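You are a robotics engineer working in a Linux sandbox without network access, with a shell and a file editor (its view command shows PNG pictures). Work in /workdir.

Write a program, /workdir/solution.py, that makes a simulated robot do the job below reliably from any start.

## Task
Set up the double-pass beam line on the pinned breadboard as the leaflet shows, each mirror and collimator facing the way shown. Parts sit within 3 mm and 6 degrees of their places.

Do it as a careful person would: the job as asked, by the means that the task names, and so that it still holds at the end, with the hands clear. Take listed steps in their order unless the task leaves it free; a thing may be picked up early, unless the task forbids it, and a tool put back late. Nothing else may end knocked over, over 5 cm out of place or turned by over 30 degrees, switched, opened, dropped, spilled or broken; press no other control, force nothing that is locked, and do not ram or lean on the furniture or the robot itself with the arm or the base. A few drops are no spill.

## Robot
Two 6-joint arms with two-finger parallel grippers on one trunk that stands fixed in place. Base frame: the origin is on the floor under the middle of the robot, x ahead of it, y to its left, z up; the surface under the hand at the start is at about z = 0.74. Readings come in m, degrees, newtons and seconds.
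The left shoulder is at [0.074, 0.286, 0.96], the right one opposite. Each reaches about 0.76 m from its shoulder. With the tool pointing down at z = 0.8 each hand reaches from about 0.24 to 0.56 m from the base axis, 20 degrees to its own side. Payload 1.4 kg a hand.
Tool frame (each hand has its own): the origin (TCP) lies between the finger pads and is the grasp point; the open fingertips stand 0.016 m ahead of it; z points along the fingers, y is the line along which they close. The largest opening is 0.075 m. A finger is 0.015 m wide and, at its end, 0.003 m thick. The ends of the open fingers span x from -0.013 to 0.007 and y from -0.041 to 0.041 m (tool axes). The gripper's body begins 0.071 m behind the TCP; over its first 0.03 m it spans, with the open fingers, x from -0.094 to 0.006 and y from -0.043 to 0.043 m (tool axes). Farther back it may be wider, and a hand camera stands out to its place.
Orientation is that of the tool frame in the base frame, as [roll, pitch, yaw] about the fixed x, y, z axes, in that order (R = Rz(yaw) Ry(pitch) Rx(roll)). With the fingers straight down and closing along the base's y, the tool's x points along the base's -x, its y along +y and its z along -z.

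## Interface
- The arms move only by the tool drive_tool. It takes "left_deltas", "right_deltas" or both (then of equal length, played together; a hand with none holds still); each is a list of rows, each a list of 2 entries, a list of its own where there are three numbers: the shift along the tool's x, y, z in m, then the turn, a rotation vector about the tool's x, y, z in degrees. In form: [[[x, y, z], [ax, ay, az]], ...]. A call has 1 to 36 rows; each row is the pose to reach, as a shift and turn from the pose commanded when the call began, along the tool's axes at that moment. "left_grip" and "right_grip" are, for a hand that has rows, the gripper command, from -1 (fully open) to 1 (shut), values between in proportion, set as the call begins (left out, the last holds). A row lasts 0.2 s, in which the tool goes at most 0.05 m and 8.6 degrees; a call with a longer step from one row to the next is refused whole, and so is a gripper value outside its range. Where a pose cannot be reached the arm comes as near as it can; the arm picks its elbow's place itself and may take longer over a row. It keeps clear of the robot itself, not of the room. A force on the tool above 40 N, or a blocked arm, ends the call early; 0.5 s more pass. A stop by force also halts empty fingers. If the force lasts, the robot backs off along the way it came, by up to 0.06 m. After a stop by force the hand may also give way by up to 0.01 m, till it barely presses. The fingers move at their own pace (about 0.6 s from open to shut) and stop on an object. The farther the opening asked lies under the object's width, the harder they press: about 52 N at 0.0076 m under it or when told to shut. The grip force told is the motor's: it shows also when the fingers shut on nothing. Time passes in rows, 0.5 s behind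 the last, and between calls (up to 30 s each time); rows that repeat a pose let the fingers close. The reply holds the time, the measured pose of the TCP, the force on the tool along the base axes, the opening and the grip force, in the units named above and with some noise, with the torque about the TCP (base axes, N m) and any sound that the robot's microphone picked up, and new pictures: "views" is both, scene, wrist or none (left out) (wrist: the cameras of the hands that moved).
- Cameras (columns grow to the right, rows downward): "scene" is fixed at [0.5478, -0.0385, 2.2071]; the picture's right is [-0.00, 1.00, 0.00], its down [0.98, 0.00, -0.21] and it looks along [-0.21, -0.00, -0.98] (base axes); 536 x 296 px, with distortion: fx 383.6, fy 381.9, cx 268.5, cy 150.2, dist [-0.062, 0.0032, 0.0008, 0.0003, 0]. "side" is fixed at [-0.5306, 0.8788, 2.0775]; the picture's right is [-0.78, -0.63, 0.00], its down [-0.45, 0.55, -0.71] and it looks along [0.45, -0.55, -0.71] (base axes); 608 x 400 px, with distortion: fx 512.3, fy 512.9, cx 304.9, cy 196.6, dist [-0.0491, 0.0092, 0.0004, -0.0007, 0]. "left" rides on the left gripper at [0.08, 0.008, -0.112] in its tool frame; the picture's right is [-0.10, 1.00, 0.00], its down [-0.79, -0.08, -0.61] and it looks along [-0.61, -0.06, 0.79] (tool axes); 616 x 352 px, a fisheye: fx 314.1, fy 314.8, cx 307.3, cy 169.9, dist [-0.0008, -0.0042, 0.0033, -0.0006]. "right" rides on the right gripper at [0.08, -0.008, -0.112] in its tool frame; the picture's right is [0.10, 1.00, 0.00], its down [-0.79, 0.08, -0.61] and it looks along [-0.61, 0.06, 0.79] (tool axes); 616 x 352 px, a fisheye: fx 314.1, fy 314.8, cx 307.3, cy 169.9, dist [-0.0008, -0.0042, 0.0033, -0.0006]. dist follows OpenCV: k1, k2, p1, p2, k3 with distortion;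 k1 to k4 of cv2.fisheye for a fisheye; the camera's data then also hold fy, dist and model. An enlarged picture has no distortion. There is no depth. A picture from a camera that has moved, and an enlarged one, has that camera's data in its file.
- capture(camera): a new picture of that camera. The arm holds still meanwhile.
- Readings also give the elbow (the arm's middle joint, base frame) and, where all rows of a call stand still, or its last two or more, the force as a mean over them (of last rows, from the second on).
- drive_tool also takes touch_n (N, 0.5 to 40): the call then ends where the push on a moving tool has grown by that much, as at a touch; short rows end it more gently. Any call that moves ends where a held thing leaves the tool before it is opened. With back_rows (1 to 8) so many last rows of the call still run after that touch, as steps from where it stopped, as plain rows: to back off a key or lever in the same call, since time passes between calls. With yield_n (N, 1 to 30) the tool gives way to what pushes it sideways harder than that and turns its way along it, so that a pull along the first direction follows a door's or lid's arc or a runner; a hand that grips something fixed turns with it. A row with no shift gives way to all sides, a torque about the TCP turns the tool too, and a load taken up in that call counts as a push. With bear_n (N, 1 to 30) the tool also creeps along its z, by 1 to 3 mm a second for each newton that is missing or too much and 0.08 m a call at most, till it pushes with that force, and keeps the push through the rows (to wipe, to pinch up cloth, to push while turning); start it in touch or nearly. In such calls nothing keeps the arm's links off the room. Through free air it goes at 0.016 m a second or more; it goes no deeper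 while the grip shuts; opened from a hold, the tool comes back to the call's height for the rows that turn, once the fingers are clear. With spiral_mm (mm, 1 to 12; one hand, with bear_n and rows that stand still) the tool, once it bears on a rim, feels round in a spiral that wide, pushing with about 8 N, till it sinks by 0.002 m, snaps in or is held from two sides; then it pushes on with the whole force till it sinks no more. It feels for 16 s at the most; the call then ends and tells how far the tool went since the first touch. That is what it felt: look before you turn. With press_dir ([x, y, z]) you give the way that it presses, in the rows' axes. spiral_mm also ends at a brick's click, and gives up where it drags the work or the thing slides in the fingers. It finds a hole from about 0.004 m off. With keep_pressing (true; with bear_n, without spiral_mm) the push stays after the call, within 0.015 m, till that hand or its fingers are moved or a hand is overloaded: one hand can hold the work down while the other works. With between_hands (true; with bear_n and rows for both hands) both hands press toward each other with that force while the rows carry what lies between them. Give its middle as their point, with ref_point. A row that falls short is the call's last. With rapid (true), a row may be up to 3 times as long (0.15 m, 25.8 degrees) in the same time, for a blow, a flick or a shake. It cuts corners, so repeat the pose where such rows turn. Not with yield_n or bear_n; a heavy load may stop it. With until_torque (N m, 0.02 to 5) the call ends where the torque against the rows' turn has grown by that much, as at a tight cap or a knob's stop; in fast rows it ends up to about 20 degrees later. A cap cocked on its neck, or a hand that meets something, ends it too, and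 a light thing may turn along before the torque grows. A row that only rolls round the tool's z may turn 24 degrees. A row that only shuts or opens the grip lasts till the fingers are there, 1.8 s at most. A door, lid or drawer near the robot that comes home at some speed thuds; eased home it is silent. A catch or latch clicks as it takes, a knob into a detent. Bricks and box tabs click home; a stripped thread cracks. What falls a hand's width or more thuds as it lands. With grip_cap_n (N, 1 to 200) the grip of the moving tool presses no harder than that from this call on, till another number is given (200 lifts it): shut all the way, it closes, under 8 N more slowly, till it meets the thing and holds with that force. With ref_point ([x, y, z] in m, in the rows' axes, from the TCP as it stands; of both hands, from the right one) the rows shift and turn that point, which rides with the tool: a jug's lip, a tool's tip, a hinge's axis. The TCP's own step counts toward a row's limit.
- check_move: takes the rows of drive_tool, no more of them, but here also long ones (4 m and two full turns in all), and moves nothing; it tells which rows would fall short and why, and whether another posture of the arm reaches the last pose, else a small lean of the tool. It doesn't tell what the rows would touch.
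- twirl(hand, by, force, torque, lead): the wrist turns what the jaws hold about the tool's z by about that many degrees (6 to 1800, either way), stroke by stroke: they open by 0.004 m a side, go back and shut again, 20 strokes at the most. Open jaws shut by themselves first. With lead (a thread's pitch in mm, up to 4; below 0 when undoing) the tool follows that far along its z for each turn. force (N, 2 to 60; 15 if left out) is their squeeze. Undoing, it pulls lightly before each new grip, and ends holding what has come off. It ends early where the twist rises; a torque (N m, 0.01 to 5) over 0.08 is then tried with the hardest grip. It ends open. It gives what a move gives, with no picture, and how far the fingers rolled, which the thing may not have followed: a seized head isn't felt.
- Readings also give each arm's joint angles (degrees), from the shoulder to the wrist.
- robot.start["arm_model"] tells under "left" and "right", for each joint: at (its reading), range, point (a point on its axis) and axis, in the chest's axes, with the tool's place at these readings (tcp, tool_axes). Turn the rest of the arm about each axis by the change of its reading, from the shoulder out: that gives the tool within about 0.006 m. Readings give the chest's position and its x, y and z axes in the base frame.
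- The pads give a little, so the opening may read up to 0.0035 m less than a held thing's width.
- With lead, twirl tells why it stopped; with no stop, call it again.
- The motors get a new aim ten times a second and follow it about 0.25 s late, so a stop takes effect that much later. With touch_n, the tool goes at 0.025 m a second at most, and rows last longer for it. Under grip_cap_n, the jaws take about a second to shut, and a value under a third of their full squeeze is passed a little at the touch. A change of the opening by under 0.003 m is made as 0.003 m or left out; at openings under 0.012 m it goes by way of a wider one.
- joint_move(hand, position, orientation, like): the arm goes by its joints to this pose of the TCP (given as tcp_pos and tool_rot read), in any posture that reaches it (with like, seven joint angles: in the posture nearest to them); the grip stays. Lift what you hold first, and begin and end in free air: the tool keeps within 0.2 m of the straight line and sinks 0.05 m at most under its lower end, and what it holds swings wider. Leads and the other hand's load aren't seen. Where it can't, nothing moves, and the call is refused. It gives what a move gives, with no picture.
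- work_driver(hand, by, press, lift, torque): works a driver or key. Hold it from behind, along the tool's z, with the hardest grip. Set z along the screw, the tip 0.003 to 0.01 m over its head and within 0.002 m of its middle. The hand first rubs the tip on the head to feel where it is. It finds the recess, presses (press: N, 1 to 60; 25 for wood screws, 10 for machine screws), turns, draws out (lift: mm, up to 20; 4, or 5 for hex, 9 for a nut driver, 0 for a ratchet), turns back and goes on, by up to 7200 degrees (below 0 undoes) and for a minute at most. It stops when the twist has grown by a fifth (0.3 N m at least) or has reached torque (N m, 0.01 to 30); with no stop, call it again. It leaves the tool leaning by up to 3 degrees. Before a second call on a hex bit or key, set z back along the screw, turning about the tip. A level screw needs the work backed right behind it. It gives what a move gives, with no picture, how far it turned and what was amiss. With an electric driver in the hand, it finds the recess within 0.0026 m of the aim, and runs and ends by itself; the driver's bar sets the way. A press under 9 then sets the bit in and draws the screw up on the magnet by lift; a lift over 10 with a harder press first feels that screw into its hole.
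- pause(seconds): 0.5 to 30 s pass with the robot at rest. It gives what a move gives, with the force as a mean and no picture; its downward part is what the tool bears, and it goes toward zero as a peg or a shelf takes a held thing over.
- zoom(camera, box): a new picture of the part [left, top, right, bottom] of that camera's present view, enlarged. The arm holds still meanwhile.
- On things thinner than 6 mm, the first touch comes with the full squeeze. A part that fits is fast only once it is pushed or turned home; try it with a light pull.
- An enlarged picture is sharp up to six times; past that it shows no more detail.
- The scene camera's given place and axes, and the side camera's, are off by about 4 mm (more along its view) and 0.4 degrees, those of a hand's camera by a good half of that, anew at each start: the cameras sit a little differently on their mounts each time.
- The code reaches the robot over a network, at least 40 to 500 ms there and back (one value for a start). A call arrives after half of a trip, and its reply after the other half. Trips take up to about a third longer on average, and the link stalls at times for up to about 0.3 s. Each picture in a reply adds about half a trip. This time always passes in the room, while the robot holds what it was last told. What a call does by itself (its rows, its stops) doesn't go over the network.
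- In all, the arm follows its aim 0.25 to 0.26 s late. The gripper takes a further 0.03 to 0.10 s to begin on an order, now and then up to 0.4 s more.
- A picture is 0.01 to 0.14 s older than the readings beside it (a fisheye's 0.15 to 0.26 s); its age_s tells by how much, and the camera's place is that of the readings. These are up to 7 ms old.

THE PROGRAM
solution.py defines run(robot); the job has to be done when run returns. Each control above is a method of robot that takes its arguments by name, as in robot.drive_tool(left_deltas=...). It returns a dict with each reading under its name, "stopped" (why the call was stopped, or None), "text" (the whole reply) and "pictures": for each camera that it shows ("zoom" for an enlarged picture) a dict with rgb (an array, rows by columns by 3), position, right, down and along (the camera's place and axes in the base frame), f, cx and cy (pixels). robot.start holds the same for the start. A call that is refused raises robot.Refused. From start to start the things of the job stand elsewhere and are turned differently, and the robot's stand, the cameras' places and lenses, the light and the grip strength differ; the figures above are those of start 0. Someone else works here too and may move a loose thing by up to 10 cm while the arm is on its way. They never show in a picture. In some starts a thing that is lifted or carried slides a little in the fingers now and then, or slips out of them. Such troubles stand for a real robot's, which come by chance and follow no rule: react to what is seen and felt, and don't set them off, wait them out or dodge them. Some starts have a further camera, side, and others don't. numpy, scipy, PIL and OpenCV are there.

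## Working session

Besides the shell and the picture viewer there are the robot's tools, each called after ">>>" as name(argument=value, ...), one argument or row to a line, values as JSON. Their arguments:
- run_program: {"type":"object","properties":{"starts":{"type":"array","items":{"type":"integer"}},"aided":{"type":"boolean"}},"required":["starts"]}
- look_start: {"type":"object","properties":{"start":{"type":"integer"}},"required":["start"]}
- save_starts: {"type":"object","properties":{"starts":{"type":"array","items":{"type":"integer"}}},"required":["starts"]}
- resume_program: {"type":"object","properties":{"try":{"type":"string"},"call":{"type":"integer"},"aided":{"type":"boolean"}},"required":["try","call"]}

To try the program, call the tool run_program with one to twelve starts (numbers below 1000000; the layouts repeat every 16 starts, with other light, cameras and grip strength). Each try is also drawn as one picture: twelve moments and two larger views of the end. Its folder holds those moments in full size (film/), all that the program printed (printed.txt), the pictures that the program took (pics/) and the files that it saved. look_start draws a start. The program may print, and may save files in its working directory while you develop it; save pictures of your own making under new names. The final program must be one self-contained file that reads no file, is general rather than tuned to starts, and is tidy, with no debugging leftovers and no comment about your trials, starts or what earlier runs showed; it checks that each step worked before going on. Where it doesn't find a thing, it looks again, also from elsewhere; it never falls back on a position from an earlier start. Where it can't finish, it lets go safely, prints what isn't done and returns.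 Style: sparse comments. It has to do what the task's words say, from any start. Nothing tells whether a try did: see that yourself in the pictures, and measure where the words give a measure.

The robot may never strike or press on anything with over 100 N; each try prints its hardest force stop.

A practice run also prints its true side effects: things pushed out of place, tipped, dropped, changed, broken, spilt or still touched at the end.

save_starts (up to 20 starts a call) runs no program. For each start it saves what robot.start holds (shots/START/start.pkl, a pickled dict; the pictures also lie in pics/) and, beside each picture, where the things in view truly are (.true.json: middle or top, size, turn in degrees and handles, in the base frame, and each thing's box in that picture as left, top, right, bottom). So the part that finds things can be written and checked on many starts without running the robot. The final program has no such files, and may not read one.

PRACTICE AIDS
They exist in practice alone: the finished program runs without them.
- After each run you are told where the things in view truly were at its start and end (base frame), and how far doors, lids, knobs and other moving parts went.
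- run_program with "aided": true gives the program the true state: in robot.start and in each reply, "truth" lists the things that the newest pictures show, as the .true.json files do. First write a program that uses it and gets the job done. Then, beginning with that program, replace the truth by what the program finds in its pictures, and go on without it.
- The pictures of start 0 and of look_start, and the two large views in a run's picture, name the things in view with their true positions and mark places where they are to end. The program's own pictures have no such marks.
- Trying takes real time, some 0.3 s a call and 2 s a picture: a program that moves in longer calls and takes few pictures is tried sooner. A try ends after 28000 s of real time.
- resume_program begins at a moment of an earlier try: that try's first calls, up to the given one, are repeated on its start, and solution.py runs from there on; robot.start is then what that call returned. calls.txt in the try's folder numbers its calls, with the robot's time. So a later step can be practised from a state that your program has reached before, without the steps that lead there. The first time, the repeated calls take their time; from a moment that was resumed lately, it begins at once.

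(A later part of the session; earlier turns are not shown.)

```bash
cd /workdir; cat src/p3* src/p4a*
```

```text
# ---------------------------------------------------------------- the arms

UPPER_ARM, FOREARM, FOREARM_RISE, WRIST = 264.0, 245.0, 60.0, 74.0
TOOL = pose([[0, 0, 1], [0, 1, 0], [-1, 0, 0]], (166.3, 0, -44))
JOINT_LOW = np.array([-110, -45, 2, -88, 20, -118.0])
JOINT_HIGH = np.array([110, 118, 170, 88, 160, 118.0])
LINK_MASSES = [(1, 1.4, (0, 0, 132)), (2, 1.0, (122, 0, 30)), (3, 0.45, (37, 0, 0)), (4, 0.35, (0, 0, 0)),
               (5, 0.7, (76, 0, -19))]
FINGERTIP = (0, 0, 16.0)
# Fine moves use the shoulder and two wrist joints alone. Three joints bear the arm's weight.
STEERED, LOADED = np.array([[0, 1, 0, 1, 1, 0], [0, 1, 1, 1, 0, 0]], bool)
# How far the steered joints give under a load, per N and per mm that a degree moves it.
COMPLIANCE = np.array([0, 0.041, 0, 0.18, 0.18, 0])
# Calibration: joint offsets, sag per N m, gear play, the camera's mount, the arm's stand.
CAL_START = np.r_[np.zeros(6), 0, 0.04, 0.1, 0.3, 0.3, 0.3, -0.26, -0.07, -0.05, -0.05, -0.15, -0.1, np.zeros(12)]
CAL_SPREAD = np.r_[[2.5] * 6, 0.01, 0.05, 0.1, 0.3, 0.4, 0.4, [0.1] * 6, 2.5, 2.5, 2.5, 0.25, 0.25, 0.25,
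                   40, 40, 8, 0.7, 0.7, 3]


def links(side, q):
    """The frames after each joint, in the robot's frame."""
    q = np.asarray(q, float)
    steps = [shift(60, 300 * side, 960) @ turn('z', -side * q[..., 0]),
             shift(20) @ turn('y', q[..., 1]),
             shift(z=UPPER_ARM) @ turn('y', q[..., 2] - 90),
             shift(FOREARM, 0, FOREARM_RISE) @ turn('y', q[..., 3]),
             shift(WRIST) @ turn('z', side * (q[..., 4] - 90)),
             turn('x', -side * q[..., 5])]
    for k in range(1, 6):
        steps[k] = steps[k - 1] @ steps[k]
    return steps


def forward(side, q):
    return links(side, q)[5] @ TOOL


def backward(side, T):
    """Joint angles for tool poses, and how much further the arm could stretch."""
    x, z = T[..., :3, 0], T[..., :3, 2]
    w = (T @ inv(TOOL))[..., :3, 3] - (60, 300 * side, 960)
    out = unit(w * (1, 1, 0))
    across = np.cross((0, 0, 1), out)
    sideways = (z * across).sum(-1)
    ahead = unit(z - sideways[..., None] * across)
    w = w - 20 * out - WRIST * ahead
    r, h = (w * out).sum(-1), w[..., 2]
    d, fore = np.hypot(r, h), np.hypot(FOREARM, FOREARM_RISE)
    shoulder = np.pi / 2 - np.arctan2(h, r) - np.arccos(
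        np.clip((UPPER_ARM ** 2 + d * d - fore ** 2) / (2 * UPPER_ARM * d), -1, 1))
    elbow = np.arctan2(FOREARM_RISE, FOREARM) + np.arccos(
        np.clip((d * d - UPPER_ARM ** 2 - fore ** 2) / (2 * UPPER_ARM * fore), -1, 1))
    pitch = np.arctan2(-ahead[..., 2], (ahead * out).sum(-1))
    x0 = np.cross(across, ahead)
    q = [-side * np.arctan2(out[..., 1], out[..., 0]), shoulder, elbow, pitch - shoulder - elbow + np.pi / 2,
         np.pi / 2 + side * np.arcsin(np.clip(sideways, -1, 1)),
         -side * np.arctan2((x * np.cross(z, x0)).sum(-1), (x * x0).sum(-1))]
    return np.stack(q, -1) / RAD, UPPER_ARM + fore - d


def gravity_torque(side, q):
    frames = links(side, q)
    axes = [0 * frames[0][..., :3, 2]] + [F[..., :3, 1] for F in frames[1:4]] + [
        side * frames[4][..., :3, 2], -side * frames[5][..., :3, 0]]
    torque = np.zeros(np.shape(q))
    for k, mass, place in LINK_MASSES:
        centre = (frames[k] @ np.r_[place, 1.0])[..., :3]
        for j in range(1, k + 1):
            lever = (centre - frames[j][..., :3, 3]) / 1000
            torque[..., j] += (axes[j] * np.cross(lever, (0, 0, -9.81 * mass))).sum(-1)
    return torque


def picture_pose(picture):
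    u, _, vt = np.linalg.svd(np.array([picture['right'], picture['down'], picture['along']], float).T)
    return pose(u @ vt, np.array(picture['position']) * 1000)


class Arm:
    """One arm, steered joint by joint so that the joints' friction can be allowed for."""

    def __init__(self, robot, name, stand):
        self.robot, self.name, self.stand, self.load = robot, name, stand, None
        self.side = 1 if name == 'left' else -1
        self.cal, self.cal_cov, self.sightings = CAL_START.copy(), np.diag(CAL_SPREAD ** 2), []
        # How far the command must lead a joint that moves up (first row) or down.
        self.lead = np.array([[0.65, 1.4, 0.8, 1.2, 1.15, 0.9], [-0.65, -2.3, -1.0, -1.1, -1.15, -0.9]])
        self.ways = np.eye(6)[STEERED]
        self.lens = robot.start['pictures'][name]
        self.mount = inv(self.read_pose(robot.start)) @ picture_pose(self.lens)
        self.command, self.stopped, self.blocked = backward(self.side, self.read_pose(robot.start))[0], False, False
        self.take(robot.start)

    def read_pose(self, reply):
        R = Rotation.from_euler('xyz', reply[self.name + '_tool_rot'], degrees=True).as_matrix()
        return pose(R, np.array(reply[self.name + '_tcp_pos']) * 1000)

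    def take(self, reply):
        """Notes a reply; the joint angles and the tool's pose, both rounded, refine each other."""
        self.opening, self.angles = reply[self.name + '_width'] * 1000, reply[self.name + '_joint angles']
        q, steps = np.delete(self.angles, 2), np.vstack([np.zeros(6), 0.01 * np.eye(6)])
        off = untwist(inv(self.read_pose(reply)) @ forward(self.side, q + steps)) * (0.4, 0.4, 0.4, 0.8, 0.8, 0.8)
        J = (off[1:] - off[0]) / 0.01
        self.read = q - np.linalg.solve(J @ J.T + np.eye(6), J @ off[0])
        self.strain = np.tanh((self.command - self.read) / 0.4)

    @property
    def q(self):
        return self.read + self.cal[12:18] * self.strain

    def tool(self, q=None, cal=None):
        """Where the tool truly is at these joint angles."""
        q, cal = self.q if q is None else q, self.cal if cal is None else cal
        true = q + cal[:6] + cal[6:12] * gravity_torque(self.side, q)
        return twist(cal[24:]) @ self.stand @ forward(self.side, true)

    @property
    def eye(self):
        return self.mount @ twist(self.cal[18:24])

    @property
    def load_points(self):
        return self.load.points if self.load else NOTHING

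    def solve(self, T):
        """Joint angles that truly bring the tool to T, and the room left to the arm's limits."""
        true, stretch = backward(self.side, inv(twist(self.cal[24:]) @ self.stand) @ T)
        q = true - self.cal[:6]
        for _ in range(2):
            q = true - self.cal[:6] - self.cal[6:12] * gravity_torque(self.side, q)
        return q, np.minimum(self.room(q), stretch)

    @staticmethod
    def room(q):
        bend = (q[..., 2] * RAD - np.arctan2(FOREARM_RISE, FOREARM)).clip(0)
        stretch = (UPPER_ARM + np.hypot(FOREARM, FOREARM_RISE)) * (1 - np.cos(bend / 2))
        return np.minimum(stretch, 1.5 * np.minimum(q - JOINT_LOW, JOINT_HIGH - q).min(-1))

    def board_errors(self, cal, sightings):
        read, strain, seen = (np.array([s[k] for s in sightings]) for k in range(3))
        return untwist(self.tool(read + cal[12:18] * strain, cal) @ self.mount @ twist(cal[18:24]) @ seen)

    def board_slopes(self, sightings):
        errors = self.board_errors(self.cal, sightings)
        steps = np.eye(len(self.cal)) * 1e-3
        return errors, np.stack([self.board_errors(self.cal + s, sightings) - errors for s in steps], -1) / 1e-3

    def board_doubt(self):
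        """Covariance of the board's pose as this arm would see it now."""
        J = self.board_slopes([(self.read, self.strain, inv(self.tool() @ self.eye))])[1][0]
        return J @ self.cal_cov @ J.T + J[:, :6] @ J[:, :6].T * 0.15 ** 2

    def learn(self, seen, cov):
        """Calibrates the arm anew with one more sighting of the board (its pose in the camera's frame)."""
        self.sightings.append((self.read, self.strain, seen, cov))
        for _ in range(3):
            errors, J = self.board_slopes(self.sightings)
            noise = np.array([s[3] for s in self.sightings]) + J[..., :6] @ J[..., :6].transpose(0, 2, 1) * 0.05 ** 2
            W = inv(noise + spread(0.2, 0.2, 0.2, 0.03, 0.03, 0.03))
            misfit = np.einsum('ni,nij,nj->n', errors, W, errors)
            W /= (1 + misfit / max(20, 3 * np.median(misfit)))[:, None, None]
            JW = J.transpose(0, 2, 1) @ W
            self.cal_cov = inv((JW @ J).sum(0) + np.diag(CAL_SPREAD ** -2))
            pull = (JW @ errors[..., None]).sum(0)[:, 0] + (self.cal - CAL_START) / CAL_SPREAD ** 2
            self.cal = self.cal - self.cal_cov @ pull

    def call(self, control, **arguments):
        try:
            return getattr(self.robot, control)(**arguments)
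        except self.robot.Refused as refusal:
            raise Trouble(f'a move of the {self.name} arm was refused: {refusal}') from refusal

    def jump(self, q):
        """An absolute move in free air; afterwards the commanded pose is known."""
        T = forward(self.side, q)
        reply = self.call('joint_move', hand=self.name, position=(T[:3, 3] / 1000).tolist(), like=list(self.angles),
                          orientation=Rotation.from_matrix(T[:3, :3]).as_euler('xyz', degrees=True).tolist())
        self.command, self.stopped = np.array(q, float), False
        self.take(reply)

    def rows_needed(self, start, end, length, angle):
        poses = forward(self.side, np.linspace(start, end, 9))
        steps = 8 * untwist(inv(poses[:-1]) @ poses[1:])
        return int(max(norm(steps[:, :3]).max() / length, norm(steps[:, 3:]).max() / angle)) + 1

    def send(self, commands, opening=None):
        rows = [self.command]
        for q in np.clip(commands, JOINT_LOW + 0.3, JOINT_HIGH - 0.3):
            rows += list(np.linspace(rows[-1], q, self.rows_needed(rows[-1], q, 48, 8.2) + 1)[1:])
        grip = {} if opening is None else {self.name + '_grip': float(np.clip(1 - opening / 37.5, -1, 1))}
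        for first in range(1, len(rows), 36):
            batch = np.array(rows[first:first + 36])
            deltas = untwist(inv(forward(self.side, self.command)) @ forward(self.side, batch))
            deltas = [[(d[:3] / 1000).tolist(), d[3:].tolist()] for d in deltas]
            reply = self.call('drive_tool', **{self.name + '_deltas': deltas}, **grip)
            self.command = batch[-1]
            self.take(reply)
            if reply['stopped'] or 'out of reach' in reply['text']:
                self.command, self.stopped = self.read, True
                raise Trouble(f'the {self.name} arm was stopped: {reply["stopped"] or "out of reach"}')

    def follow(self, path, opening=None, gain=0.0):
        """Moves through joint angles, a row each. A joint's command leads it, and slackens at the end.
        With a gain, the leads are corrected by where the joints came to rest."""
        commands, last, lead, way = [], self.q, self.command - self.q, np.zeros(6)
        for q in path:
            way = np.where(abs(q - last) > 0.004, np.sign(q - last), way)
            new = np.where(way == 0, lead, np.where(way > 0, *self.lead))
            if np.any(new != lead):
                commands.append(last + new)
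            commands.append(q + new)
            last, lead = q, new
        slack = np.where(way == 0, lead, np.where(LOADED, self.lead.mean(0), 0.75 * lead))
        self.send(commands + [commands[-1]] * 3 + [last + slack], opening)
        self.blocked = abs(self.q - last).max() > 1.8
        if not self.blocked:
            self.lead -= gain * np.clip(self.q - last, -1, 1) * [way > 0, way < 0]
            self.lead = np.clip(self.lead, [[0.2], [-4]], [[3], [-0.2]])

    def glide(self, path, joints=STEERED, gain=0.0):
        """A fine move. The parked elbow gives a little as the shoulder turns; by how much is learnt."""
        start = self.q
        self.follow(np.where(joints, path, start), gain=gain)
        change = self.q - start
        if gain and abs(change[1]) > 3 and not self.blocked:
            self.ways[0, 2] += 0.3 * (np.clip(change[2] / change[1], -0.1, 0.1) - self.ways[0, 2])

    def line(self, start, end, pace=1.0):
        """A smooth joint-space path."""
        n = max(self.rows_needed(start, end, 28 * pace, 5 * pace) + 1, 4)
        return list(start + (end - start) * (0.5 - 0.5 * np.cos(np.pi * np.arange(1, n + 1) / n))[:, None])

    def steer(self, q, point, goal, count=3):
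        """Joint angles near these that bring a point of the tool to the goal by a fine move."""
        ways = self.ways[:count]
        for _ in range(4):
            here, *moved = apply_each(self.tool(np.vstack([q, q + 0.1 * ways])), np.array([point]))[:, 0]
            q = q + np.linalg.lstsq((moved - here).T / 0.1, goal - here, rcond=0.06)[0] @ ways
        return q

    def above(self, q, height, point=FINGERTIP):
        return self.steer(q, point, apply(self.tool(q), point) + (0, 0, height), 2)

    def swung(self, q, height, point):
        """Joint angles that hold the point higher by the shoulder alone, on an arc."""
        step = 0.5 * self.ways[0]
        return q + step * height / (apply(self.tool(q + step), point)[2] - apply(self.tool(q), point)[2])

    def lower(self, q, height, point=FINGERTIP):
        """Goes to above these joint angles and brings a point of the tool straight down to its place there."""
        self.follow(self.line(self.q, self.above(q, height, point)), gain=0.25)
        self.reach(point, apply(self.tool(q), point))

    def reach(self, point, goal):
        self.glide(self.line(self.q, self.steer(self.q, point, goal), 0.35), gain=0.5)

    def home_in(self, point, goal, tolerance, height=0):
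        """Nudges the steered joints until the point is at the goal, or a swing of that height short of it."""
        for attempt in range(10):
            q = self.swung(self.steer(self.q, point, goal), height, point)
            off = abs(q - self.q) > np.multiply(tolerance, 1 + attempt / 8) @ np.eye(6)[STEERED]
            if not off[STEERED].any() or self.blocked or abs(q - self.q).max() > 4:
                break
            self.glide(self.line(self.q, q), off & STEERED, 0.35)
        return not off[STEERED].any()

    def shake(self, point, goal, force):
        """Takes a point to a goal and pushes it down. The wrist circles meanwhile, which undoes its friction."""
        q = self.steer(self.q, point, goal)
        here, *moved = apply_each(self.tool(np.vstack([q, q + np.eye(6)])), np.array([point]))[:, 0, 2]
        change = np.where(STEERED, q - self.q, 0) + force * COMPLIANCE * (here - moved)
        start = self.eased()
        start[1], start[5] = self.q[1] + self.lead[0, 1], self.q[5]
        k = np.arange(1, 27)[:, None]
        circles = (0, 0, 0, 1.8, 1.8, 1.5) * np.sin((k * (0, 0, 0, 60, 60, 45) + (0, 0, 0, 90, 0, 0)) * RAD)
        self.send(start + change * np.minimum(k / 13, 1) + circles * np.clip(np.minimum(k / 2, (25 - k) / 3), 0, 1))

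    def eased(self):
        """A command under which the steered joints rest where they are, pushing on nothing."""
        return np.where(STEERED, self.q + self.lead.mean(0), self.command)

    def rise(self, height):
        self.glide(self.line(self.q, self.above(self.q, height), 0.4))

    def holds(self, width):
        return max(width - 4.5, 1.5) < self.opening < width + 2

    def grip(self, opening):
        self.send([self.command] * 2, opening)

    def look(self, size, point=None):
        """An enlarged picture, size px wide, round a point or else ahead of the fingers."""
        camera, lens = self.tool() @ self.eye, self.lens
        shape = np.array(lens['rgb'].shape[1::-1])
        centre = np.array([lens['cx'], 0])
        if point is not None:
            ray = unit(apply(inv(camera), point))
            centre = (lens['cx'], lens['cy']) + lens['f'] * np.arccos(ray[2]) * unit(ray[:2])
        corner = np.clip(centre - size / 2, 0, shape - size).round().astype(int)
        picture = self.robot.zoom(camera=self.name, box=[*corner.tolist(), *(corner + size).tolist()])
        margin = 1.5 + 1.5 * np.sqrt(self.cal_cov[18:21, 18:21].diagonal().max())
        return View(picture['pictures']['zoom'], camera, self.covers(margin)[:3] + [self.deck])

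    @property
    def deck(self):
        return DECK, twist(self.cal[24:]) @ self.stand, 3

    def covers(self, margin):
        T = self.tool()
        limbs = zip(LIMBS, T @ inv(forward(self.side, self.q)) @ np.array(links(self.side, self.q)[1:4]))
        return [(body, T @ at, margin) for body, at in hand_bodies(self.opening) + [(CAMERA, np.eye(4))]] + [
            (body, at, margin) for body, at in limbs]


# ---------------------------------------------------------------- seeing

class View:
    def __init__(self, picture, camera, hand):
        self.rgb, self.f, self.middle = picture['rgb'], picture['f'], np.array([picture['cx'], picture['cy']])
        self.camera, self.hand = camera, hand
        self.size = np.array(self.rgb.shape[1::-1])
        self.image = cv2.GaussianBlur(np.sqrt(self.rgb.astype(np.float32) / 255 + 0.02), (0, 0), 0.8)
        self.grain = 1.3 * np.percentile(norm(self.image[::4, 2::4][:, :99] - self.image[::4, ::4][:, :99]), 30) / 2

    @property
    def eye(self):
        return self.camera[:3, 3]

    @cached_property
    def white(self):
        """The bench's colour."""
        colours = self.rgb[::4, ::4].reshape(-1, 3).astype(np.float32)
        light = colours.min(1)
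        low, high = np.percentile(light, (65, 90))
        return np.median(colours[(light >= low) & (light <= high)], 0) + 1

    def move(self, T):
        self.camera, self.hand = T @ self.camera, [(body, T @ at, margin) for body, at, margin in self.hand]

    def bare(self):
        """The same view, with nothing taken to be hidden by the robot."""
        view = copy(self)
        view.hand = []
        return view

    def pixels(self, P):
        C = apply(inv(self.camera), P)
        return self.middle + self.f * C[..., :2] / np.maximum(C[..., 2:], 1)

    def on_level(self, u, z):
        """The points at height z that show at these pixels."""
        ray = np.insert((u - self.middle) / self.f, 2, 1, -1) @ self.camera[:3, :3].T
        return self.eye + ray * (z - self.eye[2]) / np.minimum(ray[..., 2:], -0.05)

    def scale(self, point):
        return self.f / max(apply(inv(self.camera), point)[2], 30)

    def shows(self, P, covers=(), border=5):
        u = self.pixels(P)
        inside = ((u > border) & (u < self.size - 1 - border)).all(1)
        inside[inside] = ~hidden(P[inside], self.eye, list(covers) + self.hand)
        return inside

    def sample(self, u, image=None):
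        u = np.asarray(u, np.float32)
        return cv2.remap(self.image if image is None else image, u[..., 0], u[..., 1], cv2.INTER_LINEAR,
                         borderMode=cv2.BORDER_REPLICATE)

    def edges_of(self, body, T, covers=()):
        P, D, kind = body.seen_edges(apply(inv(T), self.eye))
        keep = self.shows(apply(T, P), covers)
        return P[keep], D[keep], kind[keep]

    def edge_offsets(self, T, edges, reach):
        """How far the picture's edges lie from a body's, how clear they are, and the slopes by its pose."""
        P, D, kind = edges
        u = self.pixels(apply(T, P))
        along = unit(self.pixels(apply(T, P + 0.1 * D)) - u)
        across = np.c_[-along[:, 1], along[:, 0]]
        reach = int(np.ceil(reach)) + 1
        line = u[:, None] + np.arange(-reach - 4, reach + 5)[:, None] * across[:, None]
        lanes = np.array([self.sample(line + k * along[:, None]) for k in (-2, 0, 2)])
        profile = lanes.mean(0)
        step = norm(profile[:, 5:-3] - profile[:, 3:-5]) / 2
        red = profile[..., 0]
        if reach > 9:
            red = np.where(kind[:, None] == Body.RED_LINE, red - profile[..., 1], red)
        ridge = np.maximum(red[:, 4:-4] - np.maximum(red[:, :-8], red[:, 8:]), 0) + 0.3 * (
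            red[:, 4:-4] - (red[:, 3:-5] + red[:, 5:-3]) / 2)
        response = np.where(kind[:, None] >= Body.LINE, np.where(ridge > 0.015, ridge / 2.5, 0), step)
        inner, offsets = response[:, 1:-1], np.arange(1 - reach, reach)
        merit = (np.minimum(inner, 0.03) + 0.15 * inner) * np.exp(-(offsets / reach) ** 2)
        merit *= (inner >= response[:, :-2]) & (inner >= response[:, 2:]) & (inner > self.grain)
        rows, best = np.arange(len(u)), merit.argmax(1)
        low, peak, high = (response[rows, best + k] for k in range(3))
        offset = offsets[best] + np.clip(0.5 * (low - high) / np.minimum(low - 2 * peak + high, -1e-9), -0.5, 0.5)
        askew = norm(lanes[2, rows, best + 5] - lanes[0, rows, best + 5]) / 4
        weight = np.clip((peak - 1.5 * askew - self.grain) / 0.02, 0, 1) * (merit[rows, best] > 0)
        seen = inv(self.camera) @ T
        C = apply(seen, P)
        slope = np.c_[across, -(across * C[:, :2]).sum(1) / C[:, 2]] * (self.f / C[:, 2:]) @ seen[:3, :3]
        return offset, weight, np.c_[slope, np.cross(P, slope) * RAD]


class Fit:
    """The pose of a body that best explains the edges in a view."""

    def __init__(self, view, body, start, doubt, reaches, covers=(), expected=None):
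        self.T, self.score, self.count, self.cov = start, 0.0, 0, doubt
        expected, prior = start if expected is None else expected, inv(doubt)
        for k, reach in enumerate(reaches):
            if k % 3 == 0:
                edges = view.edges_of(body, self.T, covers)
            fine = ((edges[2] == Body.LINE) & (reach > 9)) | ((edges[2] == Body.CREASE) & (reach > 6))
            used = [column[~fine] for column in edges]
            if len(used[0]) < 12:
                self.score = 0.0
                return
            offset, weight, J = view.edge_offsets(self.T, used, reach)
            trust = np.where(used[2] == Body.CREASE, 0.4, 1.0)
            x, strayed = np.zeros(6), untwist(inv(expected) @ self.T)
            for _ in range(4):
                w = trust * weight / (1 + ((offset - J @ x) / max(0.6, 0.3 * reach)) ** 2) ** 2 / max(1, reach / 2) ** 2
                information = J.T @ (J * w[:, None])
                x = np.linalg.solve(information + prior, J.T @ (w * offset) - prior @ strayed)
            self.T = self.T @ twist(x)
            self.cov = inv(information + np.eye(6) * 1e-4)
            self.support = np.sqrt(weight) * np.exp(-0.5 * ((offset - J @ x) / 1.1) ** 2)
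            self.score, self.count, self.edges = np.average(self.support, weights=trust), len(offset), used


def narrowing(reach):
    reaches = [2, 2]
    while reaches[0] < reach:
        reaches.insert(0, reaches[0] * 1.4)
    return reaches


def board_guesses(view, span):
    """Poses within span of the origin where a dark plate with red lines shows."""
    cell, half = 3.0, np.array([105, 219])
    axes = [np.arange(-n, n + 1) * cell for n in ((half + span) // cell).astype(int)]
    P = np.stack([*np.meshgrid(*axes, indexing='ij'), np.zeros((len(axes[0]), len(axes[1])))], -1)
    valid = view.shows(P.reshape(-1, 3)).reshape(P.shape[:2])
    colour = view.sample(view.pixels(P))
    dark = np.clip((0.8 - colour.mean(2) / np.percentile(view.image, 80)) / 0.08, -1, 1) * valid
    redness = view.image[..., 0] - view.image[..., 1]
    redness = cv2.dilate(cv2.morphologyEx(redness, cv2.MORPH_TOPHAT, np.ones((7, 7))), np.ones((5, 5)))
    red = np.clip(view.sample(view.pixels(P), redness) / 0.05 - 0.4, 0, 1) * (dark > 0)
    x, y = np.meshgrid(*[np.arange(-n, n + 1) * cell for n in half // cell], indexing='ij')
    found = []
    for yaw in range(-12, 13, 3) if span > 100 else (-3, 0, 3):
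        u, v, _ = np.moveaxis(apply(turn('z', -yaw), np.stack([x, y, 0 * x], -1)), -1, 0)
        outside = np.maximum(abs(u) - 79, abs(v) - 194)
        plate = np.where(outside < 0, 0.4 + 0.6 * (outside > -20), -1.0 * (outside < 20))
        beam = sum(np.exp(-(np.maximum(abs(u - (a[0] + b[0]) / 2) - abs(a[0] - b[0]) / 2, 0) ** 2 + np.maximum(
            abs(v - (a[1] + b[1]) / 2) - abs(a[1] - b[1]) / 2, 0) ** 2) / 50) for a, b in BEAM)
        match = sum(cv2.matchTemplate(a.astype(np.float32), b.astype(np.float32), cv2.TM_CCORR)
                    for a, b in ((dark, plate), (red, 6 * beam)))
        i, j = np.unravel_index(match.argmax(), match.shape)
        centre = (np.array([i, j]) - (np.array(match.shape) - 1) / 2) * cell
        found.append((match[i, j], shift(*centre) @ turn('z', yaw)))
    return [T for _, T in sorted(found, key=lambda f: -f[0])[:2]]


def fit_board(view, doubt, covers=(), clarity=0.45):
    """The board's fit in a view, or None."""
    def attempt(start, reach):
        fit = Fit(view, BOARD, start, doubt, narrowing(reach * view.scale(start[:3, 3])), covers)
        if not fit.score:
            return []
        _, directions, kinds = fit.edges
        lines = [fit.support[(kinds == Body.LINE) & (abs(directions[:, k]) > 0.9)] for k in (0, 1)]
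        return [fit] if all(len(line) > 8 and line.mean() > clarity for line in lines) else []

    sure = np.sqrt(doubt.diagonal()[:3].sum())
    fits = attempt(np.eye(4), 2 * sure + 2) if sure < 6 else []
    if not fits or fits[0].score < 0.75:
        for start, reach in product(board_guesses(view, 50), (6, 14)):
            fits += attempt(start, reach)
    return max(fits, key=lambda fit: fit.score, default=None)


class Overhead:
    """The fixed camera above the bench."""

    def __init__(self, robot, arms):
        self.robot, self.arms, self.lens = robot, arms, robot.start['pictures']['scene']
        self.stand = arms[0].stand

    def look(self, point, width):
        """An enlarged picture of a square of the bench."""
        C = apply(inv(self.stand @ picture_pose(self.lens)), point)
        shape = np.array(self.lens['rgb'].shape[1::-1])
        size = (shape * min(width * self.lens['f'] / C[2] / shape[1], 1)).astype(int)
        centre = (self.lens['cx'], self.lens['cy']) + self.lens['f'] * C[:2] / C[2]
        corner = np.clip(centre - size / 2, 0, shape - size).round().astype(int)
        picture = self.robot.zoom(camera='scene', box=[*corner.tolist(), *(corner + size).tolist()])['pictures']['zoom']
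        return View(picture, self.stand @ picture_pose(picture), [c for arm in self.arms for c in arm.covers(12)])
```

```bash
cd /workdir; cat src/p4b* src/p5*
```

```text
# ---------------------------------------------------------------- finding things

def paint_maps(colours):
    """How well colours, relative to the bench's, match each paint."""
    hue, saturation, value = np.moveaxis(cv2.cvtColor(np.float32(colours), cv2.COLOR_RGB2HSV), -1, 0)
    warm = np.clip((saturation - 0.09) / 0.1, 0, 1) * np.clip((value - 0.35) / 0.15, 0, 1)
    cool = np.clip((saturation - 0.25) / 0.12, 0, 1)
    maps = [(cool if 90 < h < 330 else warm) * np.clip((22 - abs((hue - h + 180) % 360 - 180)) / 10, 0, 1)
            for h in HUES.values()]
    dull = np.clip((0.55 - saturation) / 0.2, 0, 1)
    return np.array(maps + [dull * np.clip((0.78 - value) / 0.25, 0, 1), dull * np.clip((value - 0.25) / 0.2, 0, 1)])


def gradients(image):
    gx, gy = (cv2.Sobel(image, -1, *order, scale=0.125) for order in ((1, 0), (0, 1)))
    xx, yy, xy = (gx * gx).sum(2), (gy * gy).sum(2), (gx * gy).sum(2)
    return np.sqrt(xx + yy), np.arctan2(2 * xy, xx - yy) / 2


def level_doubt(T, *sigmas):
    """A covariance given along the world's axes, in those of the pose."""
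    R = np.kron(np.eye(2), T[:3, :3])
    return R.T @ spread(*sigmas) @ R


class Sighting:
    """A part fitted to a view, judged by its edges and paints; facing judges the edges that tell front from back."""

    def __init__(self, view, name, start, doubt, reach, covers=(), kind=None):
        kind, scale = kind or KINDS[name], view.scale(start[:3, 3])
        self.fit = fit = Fit(view, kind.body, start, doubt, narrowing(reach * scale), covers)
        self.name, self.T, self.score, self.facing = name, fit.T, 0.0, 0.0
        eye = apply(inv(fit.T), view.eye)
        P, paints = kind.seen_spots(eye)
        shown = view.shows(apply(fit.T, P), covers)
        self.hidden = shown.sum() < max(0.25 * len(P), 4)
        if fit.score and shown.sum() > 3:
            P, paints = apply(fit.T, P[shown]), paints[shown]
            match = paint_maps(view.sample(view.pixels(P)[None], view.rgb) / view.white)[paints, 0, range(len(P))]
            paint = min((match[paints == k].sum() + 2) / ((paints == k).sum() + 3) for k in set(paints))
            places, _, sorts = fit.edges
            weights = np.where(sorts == Body.CREASE, 0.4, 1) * np.where(places[:, 2] > 8.5, 1, 0.4)
            share = fit.count / len(kind.body.seen_edges(eye)[0])
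            self.score = np.average(fit.support, weights=weights) * min(paint / 0.35, 1) * min(share / 0.35, 1)
            telling = kind.reversed_edges.query(places)[0] > 1
            self.facing = (fit.support[telling].sum() + 3) / (telling.sum() + 10)


def likelier(expected, other, lead=0.03):
    return other if other.score > expected.score + lead else expected


def recognise(view, point, stances, covers=(), span=22):
    """The best sightings of parts whose middle is near the point; stances tells for each name how it may stand."""
    n, scale, centre = span + 48, view.scale(point), view.pixels(point)
    steps = np.arange(-n, n + 0.1, 0.5) * scale
    grid = centre + np.stack(np.meshgrid(steps, steps), -1)
    patch = view.sample(grid, cv2.GaussianBlur(view.image, (0, 0), max(0.2 * scale, 0.3)))
    strength, angle = gradients(patch)
    strength = np.clip((strength - 1.5 * np.percentile(strength, 30)) / 0.012, 0, 1)
    clues = [cv2.dilate(strength * np.cos(angle - k * np.pi / 8) ** 8, np.ones((5, 5)))[::2, ::2] for k in range(8)]
    clues = np.vstack([clues, paint_maps(view.sample(grid[::2, ::2], view.rgb) / view.white)]) - 0.4
    behind = view.on_level(grid[::6, ::6], TABLE)
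    shown = view.shows(behind.reshape(-1, 3), covers).reshape(behind.shape[:2])
    clues *= cv2.resize(np.float32(shown), clues.shape[1:])
    windows = np.lib.stride_tricks.sliding_window_view(np.float32(clues), (2 * span + 1,) * 2, axis=(1, 2))
    found = []
    for name, poses in stances.items():
        kind, matches = KINDS[name], []
        for T in poses:
            middle = apply(T, kind.body.centre)
            T = shift(*(view.on_level(centre, middle[2]) - middle)) @ T
            eye = apply(inv(T), view.eye)
            P, D, _ = (column[::2] for column in kind.body.seen_edges(eye))
            along = view.pixels(apply(T, P + D)) - view.pixels(apply(T, P))
            Q, paints = kind.seen_spots(eye)
            maps = np.r_[(np.round(np.arctan2(along[:, 0], -along[:, 1]) * 8 / np.pi) % 8).astype(int), paints + 8]
            weights = np.r_[norm(along) / scale, np.where(paints == PAINTS.index('metal'), 0.15, 0.8)]
            u = np.clip((view.pixels(apply(T, np.vstack([P, Q]))) - centre) / scale + 48, 0, 96).round().astype(int)
            merit = np.tensordot(np.float32(weights), windows[maps, u[:, 1], u[:, 0]], 1) / weights.sum() ** 0.5
            row, column = np.unravel_index(merit.argmax(), merit.shape)
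            moved = view.on_level(centre + (np.array([column, row]) - span) * scale, middle[2])
            matches.append((merit.max(), name, shift(*(moved - apply(T, kind.body.centre))) @ T))
        kept = []
        for match in sorted(matches, key=lambda m: -m[0]):
            if len(kept) < 3 and all(norm(untwist(inv(other[2]) @ match[2])[3:]) > 30 for other in kept):
                kept.append(match)
        found += kept
    found.sort(key=lambda m: -m[0])
    slack = (3, 4, 4) if on_board(point, 20) else (1, 0.5, 0.5)
    sightings = [Sighting(view, name, T, level_doubt(T, 3, 3, *slack, 8), 2.5, covers)
                 for merit, name, T in found[:6] if merit > 0.65 * found[0][0] > 0]
    sightings = [s for s in sightings if norm(apply(s.T, KINDS[s.name].body.centre) - point) < 3 * span]
    strength *= cv2.resize(np.float32(shown), strength.shape) > 0.9
    for sighting in sightings:
        body, (inside, drawn) = KINDS[sighting.name].body, np.zeros((2, *strength.shape), np.uint8)
        corners, edges = (((view.pixels(apply(sighting.T, P)) - centre) / scale + n) * 2
                          for P in (body.corners, body.seen_edges(apply(inv(sighting.T), view.eye))[0]))
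        cv2.fillConvexPoly(inside, cv2.convexHull(np.int32(corners)), 1)
        drawn[tuple(np.int32(edges.round().clip(0, len(drawn) - 1)).T[::-1])] = 1
        near = cv2.dilate(inside, np.ones((21, 21))) * strength ** 2
        sighting.explained = (near * (cv2.distanceTransform(1 - drawn, cv2.DIST_L2, 3) < 3.5)).sum() / (near.sum() + 50)
    return sorted(sightings, key=lambda s: -s.score * s.explained ** 0.5)


class Clutter:
    """Where a view shows something on the bench or the board that is not accounted for."""

    def __init__(self, view, covers):
        x, y = np.meshgrid(np.arange(-250, 300, 1.5), np.arange(-358, 400, 1.5), indexing='ij')
        P = np.stack([x, y, 0 * x + TABLE / 2], -1)
        plan = cv2.medianBlur(view.sample(view.pixels(P)), 5)
        edges = cv2.dilate(np.clip(gradients(plan)[0] / 0.015 - 0.6, 0, 1), np.ones((2, 2)))[::2, ::2]
        self.view, self.points, plan = view, P[::2, ::2], plan[::2, ::2]
        outside = np.maximum(abs(x) - 79, abs(y) - 194)[::2, ::2]
        shown = view.shows(self.points.reshape(-1, 3), covers).reshape(outside.shape)
        board = shown & (outside < -7)
        self.busy = edges * (shown & (outside > 9))
        if board.any():
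            self.busy[board] = np.clip(norm(plan[board] - np.median(plan[board], 0)) / 0.1 - 1, 0, 1)
        self.open = view.shows(self.points.reshape(-1, 3), border=25 * view.scale((0, 0, 0))).reshape(outside.shape)
        self.explain(covers)

    def explain(self, covers):
        busy = self.busy > 0
        self.busy[busy] *= self.view.shows(self.points[busy], [(body, T, 6) for body, T, _ in covers])

    def spots(self, least):
        """Yields the middles of what is left, the plainest first."""
        while True:
            density = cv2.GaussianBlur(self.busy, (0, 0), 4.5, borderType=cv2.BORDER_CONSTANT)
            density *= (density >= cv2.dilate(density, np.ones((5, 5)))) & self.open
            if density.max() < least:
                return
            point = self.points[np.unravel_index(density.argmax(), density.shape)]
            self.open &= norm(self.points - point) > 15
            yield self.view.on_level(self.view.pixels(point), TABLE + 15)


def locate_leaflet(view):
    """The pose of the middle of the leaflet's lower edge, from its dark pictures on the white sheet; or None."""
    y, height = (a.ravel() for a in np.meshgrid(np.arange(-204.0, 205, 8), np.arange(6.0, 125, 7)))
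    depth = np.max([[cv2.pointPolygonTest(np.float32(outline), p, True) for p in zip(y, height)]
                    for outline in LEAFLET_PICTURES], 0)
    weights = np.where(depth > 0, -1 / (depth > 0).sum(), 1 / (depth <= 0).sum())
    P = apply(turn('y', LEAFLET_SLOPE), np.c_[0 * y, y, height])
    light = cv2.GaussianBlur(view.image.mean(2), (0, 0), 2 * view.scale((200, 0, 50)))
    best = np.array([200.0, 0, 0])
    for span, step in (((72, 240, 21), (8, 12, 3)), ((10, 15, 4), (2, 3, 1))):
        offsets = np.array(list(product(*[np.arange(-a, a + 1, b) for a, b in zip(span, step)])))
        poses = turn('z', best[2] + offsets[:, 2])
        poses[:, :3, 3] = (best + offsets) * (1, 1, 0) + (0, 0, TABLE)
        contrast = np.concatenate([view.sample(view.pixels(apply_each(some, P)), light) @ weights
                                   for some in np.array_split(poses, 20)])
        best = best + offsets[contrast.argmax()]
    return poses[contrast.argmax()] if contrast.max() > 0.12 else None


# ---------------------------------------------------------------- planning

CRUISE, HOPELESS = 75.0, 20.0
BOWS = sorted((np.array([0, -a, b, c, 0, 0]) for a in (0, 3, 7, 12, 20, 30) for b in (-12, -5, 0, 8, 20)
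               for c in (-10, 0, 12)), key=norm)
ORDER = [range(len(FAR_ROW)), range(len(FAR_ROW), PINNED), range(PINNED, len(STATIONS))]


class Carry(namedtuple('Carry', 'cost arm part grasp width goal station skew', defaults=(None, 0))):
    """With a skew, the fingers come down askew and turn the part as they close."""

    @property
    def target(self):
        return turned(self.part.T, self.skew) @ self.grasp


class Bench:
    """What is known to stand where, and which moves that leaves free."""

    def __init__(self, arms):
        self.arms, self.parts, self.rack, self.mistakes = arms, [], {}, []
        self.leaflet = (leaflet_stand(600), shift(150, 0, TABLE))

    def seated(self, station):
        return next((part for part in self.parts if part.station == station), None)

    def undone(self):
        return [station for k, station in enumerate(STATIONS) if not self.seated(k)]

    def add(self, part, least):
        """Notes a part if it was seen clearly enough, and more clearly than one too many of its kind."""
        if part.score < least:
            return False
        if part.name not in self.missing():
            rival = min((other for other in self.parts if other.name == part.name), key=lambda other: other.score)
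            if rival.score > part.score or rival.station is not None:
                return False
            self.parts.remove(rival)
        for other in self.mistaken(part):
            part.carries, part.failures = other.carries, other.failures
        self.parts.append(part)
        self.note_slot(part)
        return True

    def strike_off(self, part):
        self.parts.remove(part)
        self.mistakes.append(part)

    def mistaken(self, part):
        """The parts of this kind that were struck off at this place."""
        return [other for other in self.mistakes if part.name == other.name and norm(part.middle - other.middle) < 12]

    def note_slot(self, part):
        if part.with_slot and not on_board(part.middle):
            self.rack[part.name] = shift(*part.T[:2, 3], RACK_FLOOR) @ turn('z', 90)

    def missing(self):
        names = [name for name, _ in STATIONS]
        for part in self.parts:
            names.remove(part.name)
        return sorted(set(names))

    def stances(self, name, point, tipped):
        """How a part may stand or lie near a point."""
        kind, level = KINDS[name], shift(z=2 if on_board(point, 5) else TABLE)
        if name in HOLDER_OF:
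            poses = [shift(z=8 if on_board(point) else RACK_FLOOR) @ turn('z', -90)]
        else:
            poses = list(level @ turn('z', np.arange(0, 180 if kind.twofold else 360, 12)))
        if tipped:
            poses += [T for rest in kind.rests for T in level @ turn('z', np.arange(0, 360, 12)) @ rest]
        return poses

    def bodies(self, *skipped):
        return [(part.kind.body, part.T) for part in self.parts if part not in skipped] + [
            (RACK_POSTS, T) for T in self.rack.values()]

    def covers(self, *skipped):
        return [(body, T, 1.5) for body, T in self.bodies(*skipped)]

    def gap(self, arm, angles, points):
        """How far points of the tool stay from the furniture and the robot's trunk at these joint angles."""
        P, (stand, where) = apply_each(arm.tool(angles), points), self.leaflet
        gaps = [FIXTURES.distance(P), stand.distance(apply(inv(where), P)) - 5,
                TRUNK.distance(apply_each(forward(arm.side, angles), points))]
        return np.min(gaps, 0).min(-1)

    def hover(self, T, load=NOTHING):
        """How far to rise from a tool pose before moving sideways."""
        return max(CRUISE - apply(T, np.vstack([hand_points(40), load]))[:, 2].min(), 20)

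    def spare(self, arm, part, where, grasp, width, skew=0, slack=0):
        """How much wider than the part the hand can open at a grasp; 0 if it does not fit there."""
        T = turned(where, skew) @ grasp
        q, room = arm.solve(T)
        top = arm.above(q, self.hover(T) + 15)
        if min(room, arm.room(top)) < 3 - slack:
            return 0
        others = [apply(at, body.skin) for body, at in self.bodies(part) if norm(at[:3, 3] - T[:3, 3]) < 220]
        clouds = [(apply(inv(T), np.vstack(others + [NOTHING])), 3.5),
                  (apply(inv(T) @ where, part.kind.body.skin), 1.5)]
        down = -300 * T[2, :3]
        for spare in (32, 24) if skew else (16, 12, 8):
            opening = round(width + spare)
            hand = hand_bodies(opening) + [(CAMERA, np.eye(4))]
            if self.gap(arm, np.array([q, top]), hand_points(opening)).min() > 0.5 - slack and not any(
                    body.blocks(P - at[:3, 3], P - at[:3, 3] + down, margin - slack).any()
                    for body, at in hand for P, margin in clouds):
                return spare
        return 0

    def tightness(self, arm, part, where, grasp, width, skew=0):
        """A cost for little room round the fingers, and for a hand camera that looks from behind the deck."""
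        spare = self.spare(arm, part, where, grasp, width, skew)
        blind = hidden(where[None, :3, 3], (where @ grasp @ arm.eye)[:3, 3] + (0, 0, 50), [arm.deck])[0]
        return max(16 - spare, 0) ** 2 / 80 + 3 * blind if spare else np.inf

    def strain(self, arm, poses):
        """A cost for working at tool poses; infinite out of reach."""
        q, room = arm.solve(poses)
        lean, outward = np.arcsin(-poses[..., 2, 0]) / RAD, 180 - q[..., 1:4].sum(-1)
        cost = ((lean - 10) / 40) ** 2 + 3 * np.maximum(1 - room / 28, 0) ** 2 + np.maximum(outward - 40, 0) / 8
        return np.where((room > 6) & (poses[..., 2, 2] < -0.45), cost, np.inf)

    def usable(self, part, places, skew=0):
        """For each arm, the costs of all grasps at the best of these places."""
        grasps, widths, _ = part.grasps
        costs = {}
        for arm in self.arms:
            cost = np.array([self.strain(arm, turned(where, skew) @ grasps) for where in places])
            for i, k in np.argwhere(np.isfinite(cost)):
                cost[i, k] += self.tightness(arm, part, places[i], grasps[k], widths[k], skew)
            costs[arm] = cost.min(0)
        return costs

    def taken(self, part, station):
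        """Whether another loose part is in the way at a station."""
        P = apply(STATIONS[station][1], part.kind.body.skin)
        return any(other.kind.body.distance(apply(inv(other.T), P)).min() < 2
                   for other in self.parts if other is not part and other.station is None)

    def direct(self, part, station):
        """The best carry straight to the station, or None."""
        if self.taken(part, station):
            return None
        grasps, widths, prices = part.grasps
        best = None
        for arm, goal in product(self.arms, self.goals(station)):
            costs = prices + 0.5 * self.strain(arm, part.T @ grasps) + self.strain(arm, goal @ grasps)
            for k in np.argsort(costs)[:20]:
                cost, limit = costs[k] + part.dislike(arm, grasps[k]), best.cost if best else np.inf
                for where in (part.T, goal):
                    if cost < limit:
                        cost += self.tightness(arm, part, where, grasps[k], widths[k])
                if cost < limit:
                    best = Carry(cost, arm, part, grasps[k], widths[k], goal, station)
        return best

    def free_spots(self, part):
        """Upright poses on the open bench or, for a frame, in empty slots, with a cost for each."""
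        spots = np.array(list(product(range(-200, 131, 15), range(-310, 341, 15), [TABLE])), float)
        gap = np.minimum(np.maximum(abs(spots[:, 0]) - 79, abs(spots[:, 1]) - 194),
                         self.leaflet[0].distance(apply(inv(self.leaflet[1]), spots)) - 30)
        for body, T in self.bodies(part):
            gap = np.minimum(gap, norm((spots - apply(T, body.centre))[:, :2]) - (45 if body is RACK_POSTS else 25))
        order = np.argsort(-gap)
        spots = thin_out(np.c_[spots, gap][order][gap[order] > 42] * (1, 1, 0, 1e-3), 55)
        found = [(shift(x, y, TABLE) @ R, max(65 - gap * 1e3, 0) / 40) for x, y, _, gap in spots
                 for R in turn('z', np.arange(0, 180 if part.kind.twofold else 360, 22.5))]
        if part.name in HOLDER_OF:
            frames = [other.T[:3, 3] for other in self.parts if other.name in HOLDER_OF]
            found = [(T, cost + 5) for T, cost in found] + [
                (T @ turn('z', yaw), 0) for _, T in self.slots() for yaw in (0, 180)
                if norm(np.array(frames) - T[:3, 3]).min() > 15]
        return np.reshape([T for T, _ in found], (-1, 4, 4)), np.array([cost for _, cost in found])

    def slots(self):
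        """What can take a frame, and where the frame then stands."""
        return [(part, part.T @ shift(z=8)) for k in HOLDER_OF.values() if (part := self.seated(k))]

    def onward(self, part, station, spots):
        """For upright spots: lower bounds of the cost of going on to the station, and a function for the true one."""
        upright = Part(part.name, np.eye(4))
        grasps, widths, prices = upright.grasps
        self.parts.remove(part)
        ways = [(costs[k] + prices[k] + self.strain(arm, spots @ grasps[k]), arm, k)
                for arm, costs in self.usable(upright, self.goals(station)).items()
                for k in np.flatnonzero(costs < HOPELESS)]
        self.parts.append(part)

        def true_cost(i):
            best = HOPELESS
            for costs, arm, k in sorted(ways, key=lambda way: way[0][i]):
                if costs[i] < best:
                    best = min(best, costs[i] + self.tightness(arm, part, spots[i], grasps[k], widths[k]))
            return best

        return np.min([np.full(len(spots), HOPELESS)] + [costs for costs, *_ in ways], 0), true_cost

    def detour(self, part, station):
        """The first of two or more carries, to a spot from which the station is easier; or None."""
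        spots, crowding = self.free_spots(part)
        bounds, true_cost = self.onward(part, station, spots)
        way = norm(spots[:, :2, 3] - part.T[:2, 3]) + norm(spots[:, :2, 3] - STATIONS[station][1][:2, 3])
        grasps, widths, prices = part.grasps
        for skews in ((0,), (15, -15), (30, -30)):
            picks = [(costs[k] + prices[k], arm, k, skew) for skew in skews
                     for arm, costs in self.usable(part, [part.T], skew).items()
                     for k in np.flatnonzero(costs < HOPELESS)]
            if not picks or not len(spots):
                continue
            totals = np.array([0.5 * (cost + self.strain(arm, spots @ grasps[k])) + part.dislike(arm, grasps[k])
                               for cost, arm, k, _ in picks]) + bounds + crowding + way / 600
            checked = set()
            while np.isfinite(totals.min()) and len(checked) < 1500:
                n, i = np.unravel_index(totals.argmin(), totals.shape)
                _, arm, k, skew = picks[n]
                if i not in checked:
                    totals[:, i] += true_cost(i) - bounds[i]
                    checked.add(i)
                elif (n, i) not in checked:
                    totals[n, i] += self.tightness(arm, part, spots[i], grasps[k], widths[k])
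                    checked.add((n, i))
                else:
                    return Carry(totals[n, i], arm, part, grasps[k], widths[k], spots[i], None, skew)

    def walled_in(self, part):
        """Whether the part would be hard to get at with the board filled."""
        ghosts = [Part(*STATIONS[k]) for k in range(PINNED) if not self.seated(k)]
        self.parts += ghosts
        costs = self.usable(part, [part.T])
        del self.parts[len(self.parts) - len(ghosts):]
        return min(cost.min(initial=np.inf) for cost in costs.values()) > 3

    def next_carry(self):
        """First come parts behind the board or loose on it; then the far row, the near row and the frames."""
        loose = [part for part in self.parts if part.station is None and part.carries < 10]
        wanted = [[(part, k) for k in group for part in loose if part.name == STATIONS[k][0] and not self.seated(k)
                   and (k < PINNED or self.seated(HOLDER_OF[part.name]))] for group in ORDER]
        for part, station in dict(wanted[0] + wanted[1]).items():
            if part.middle[0] > 60 and not part.carries and self.walled_in(part):
                if carry := self.detour(part, station):
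                    return carry
        astray = [(part, k) for pairs in wanted for part, k in pairs if on_board(part.middle)]
        for pairs in [astray] + wanted:
            carries = [self.direct(*pair) for pair in pairs]
            best = min(filter(None, carries), key=lambda carry: carry.cost, default=None)
            if pairs and pairs is wanted[-1]:
                hardest = max(range(len(pairs)), key=lambda k: carries[k].cost if carries[k] else np.inf)
                best = carries[hardest] or self.detour(*pairs[hardest]) or best
            if best and best.cost > 4 and best.station is not None:
                other = self.detour(best.part, best.station)
                return other if other and other.cost + 1 < best.cost else best
            if best := best or next(filter(None, (self.detour(*pair) for pair in pairs)), None):
                return best

    def goals(self, station):
        name, T = STATIONS[station]
        return [T, T @ turn('z', 180)] if KINDS[name].twofold else [T]
```

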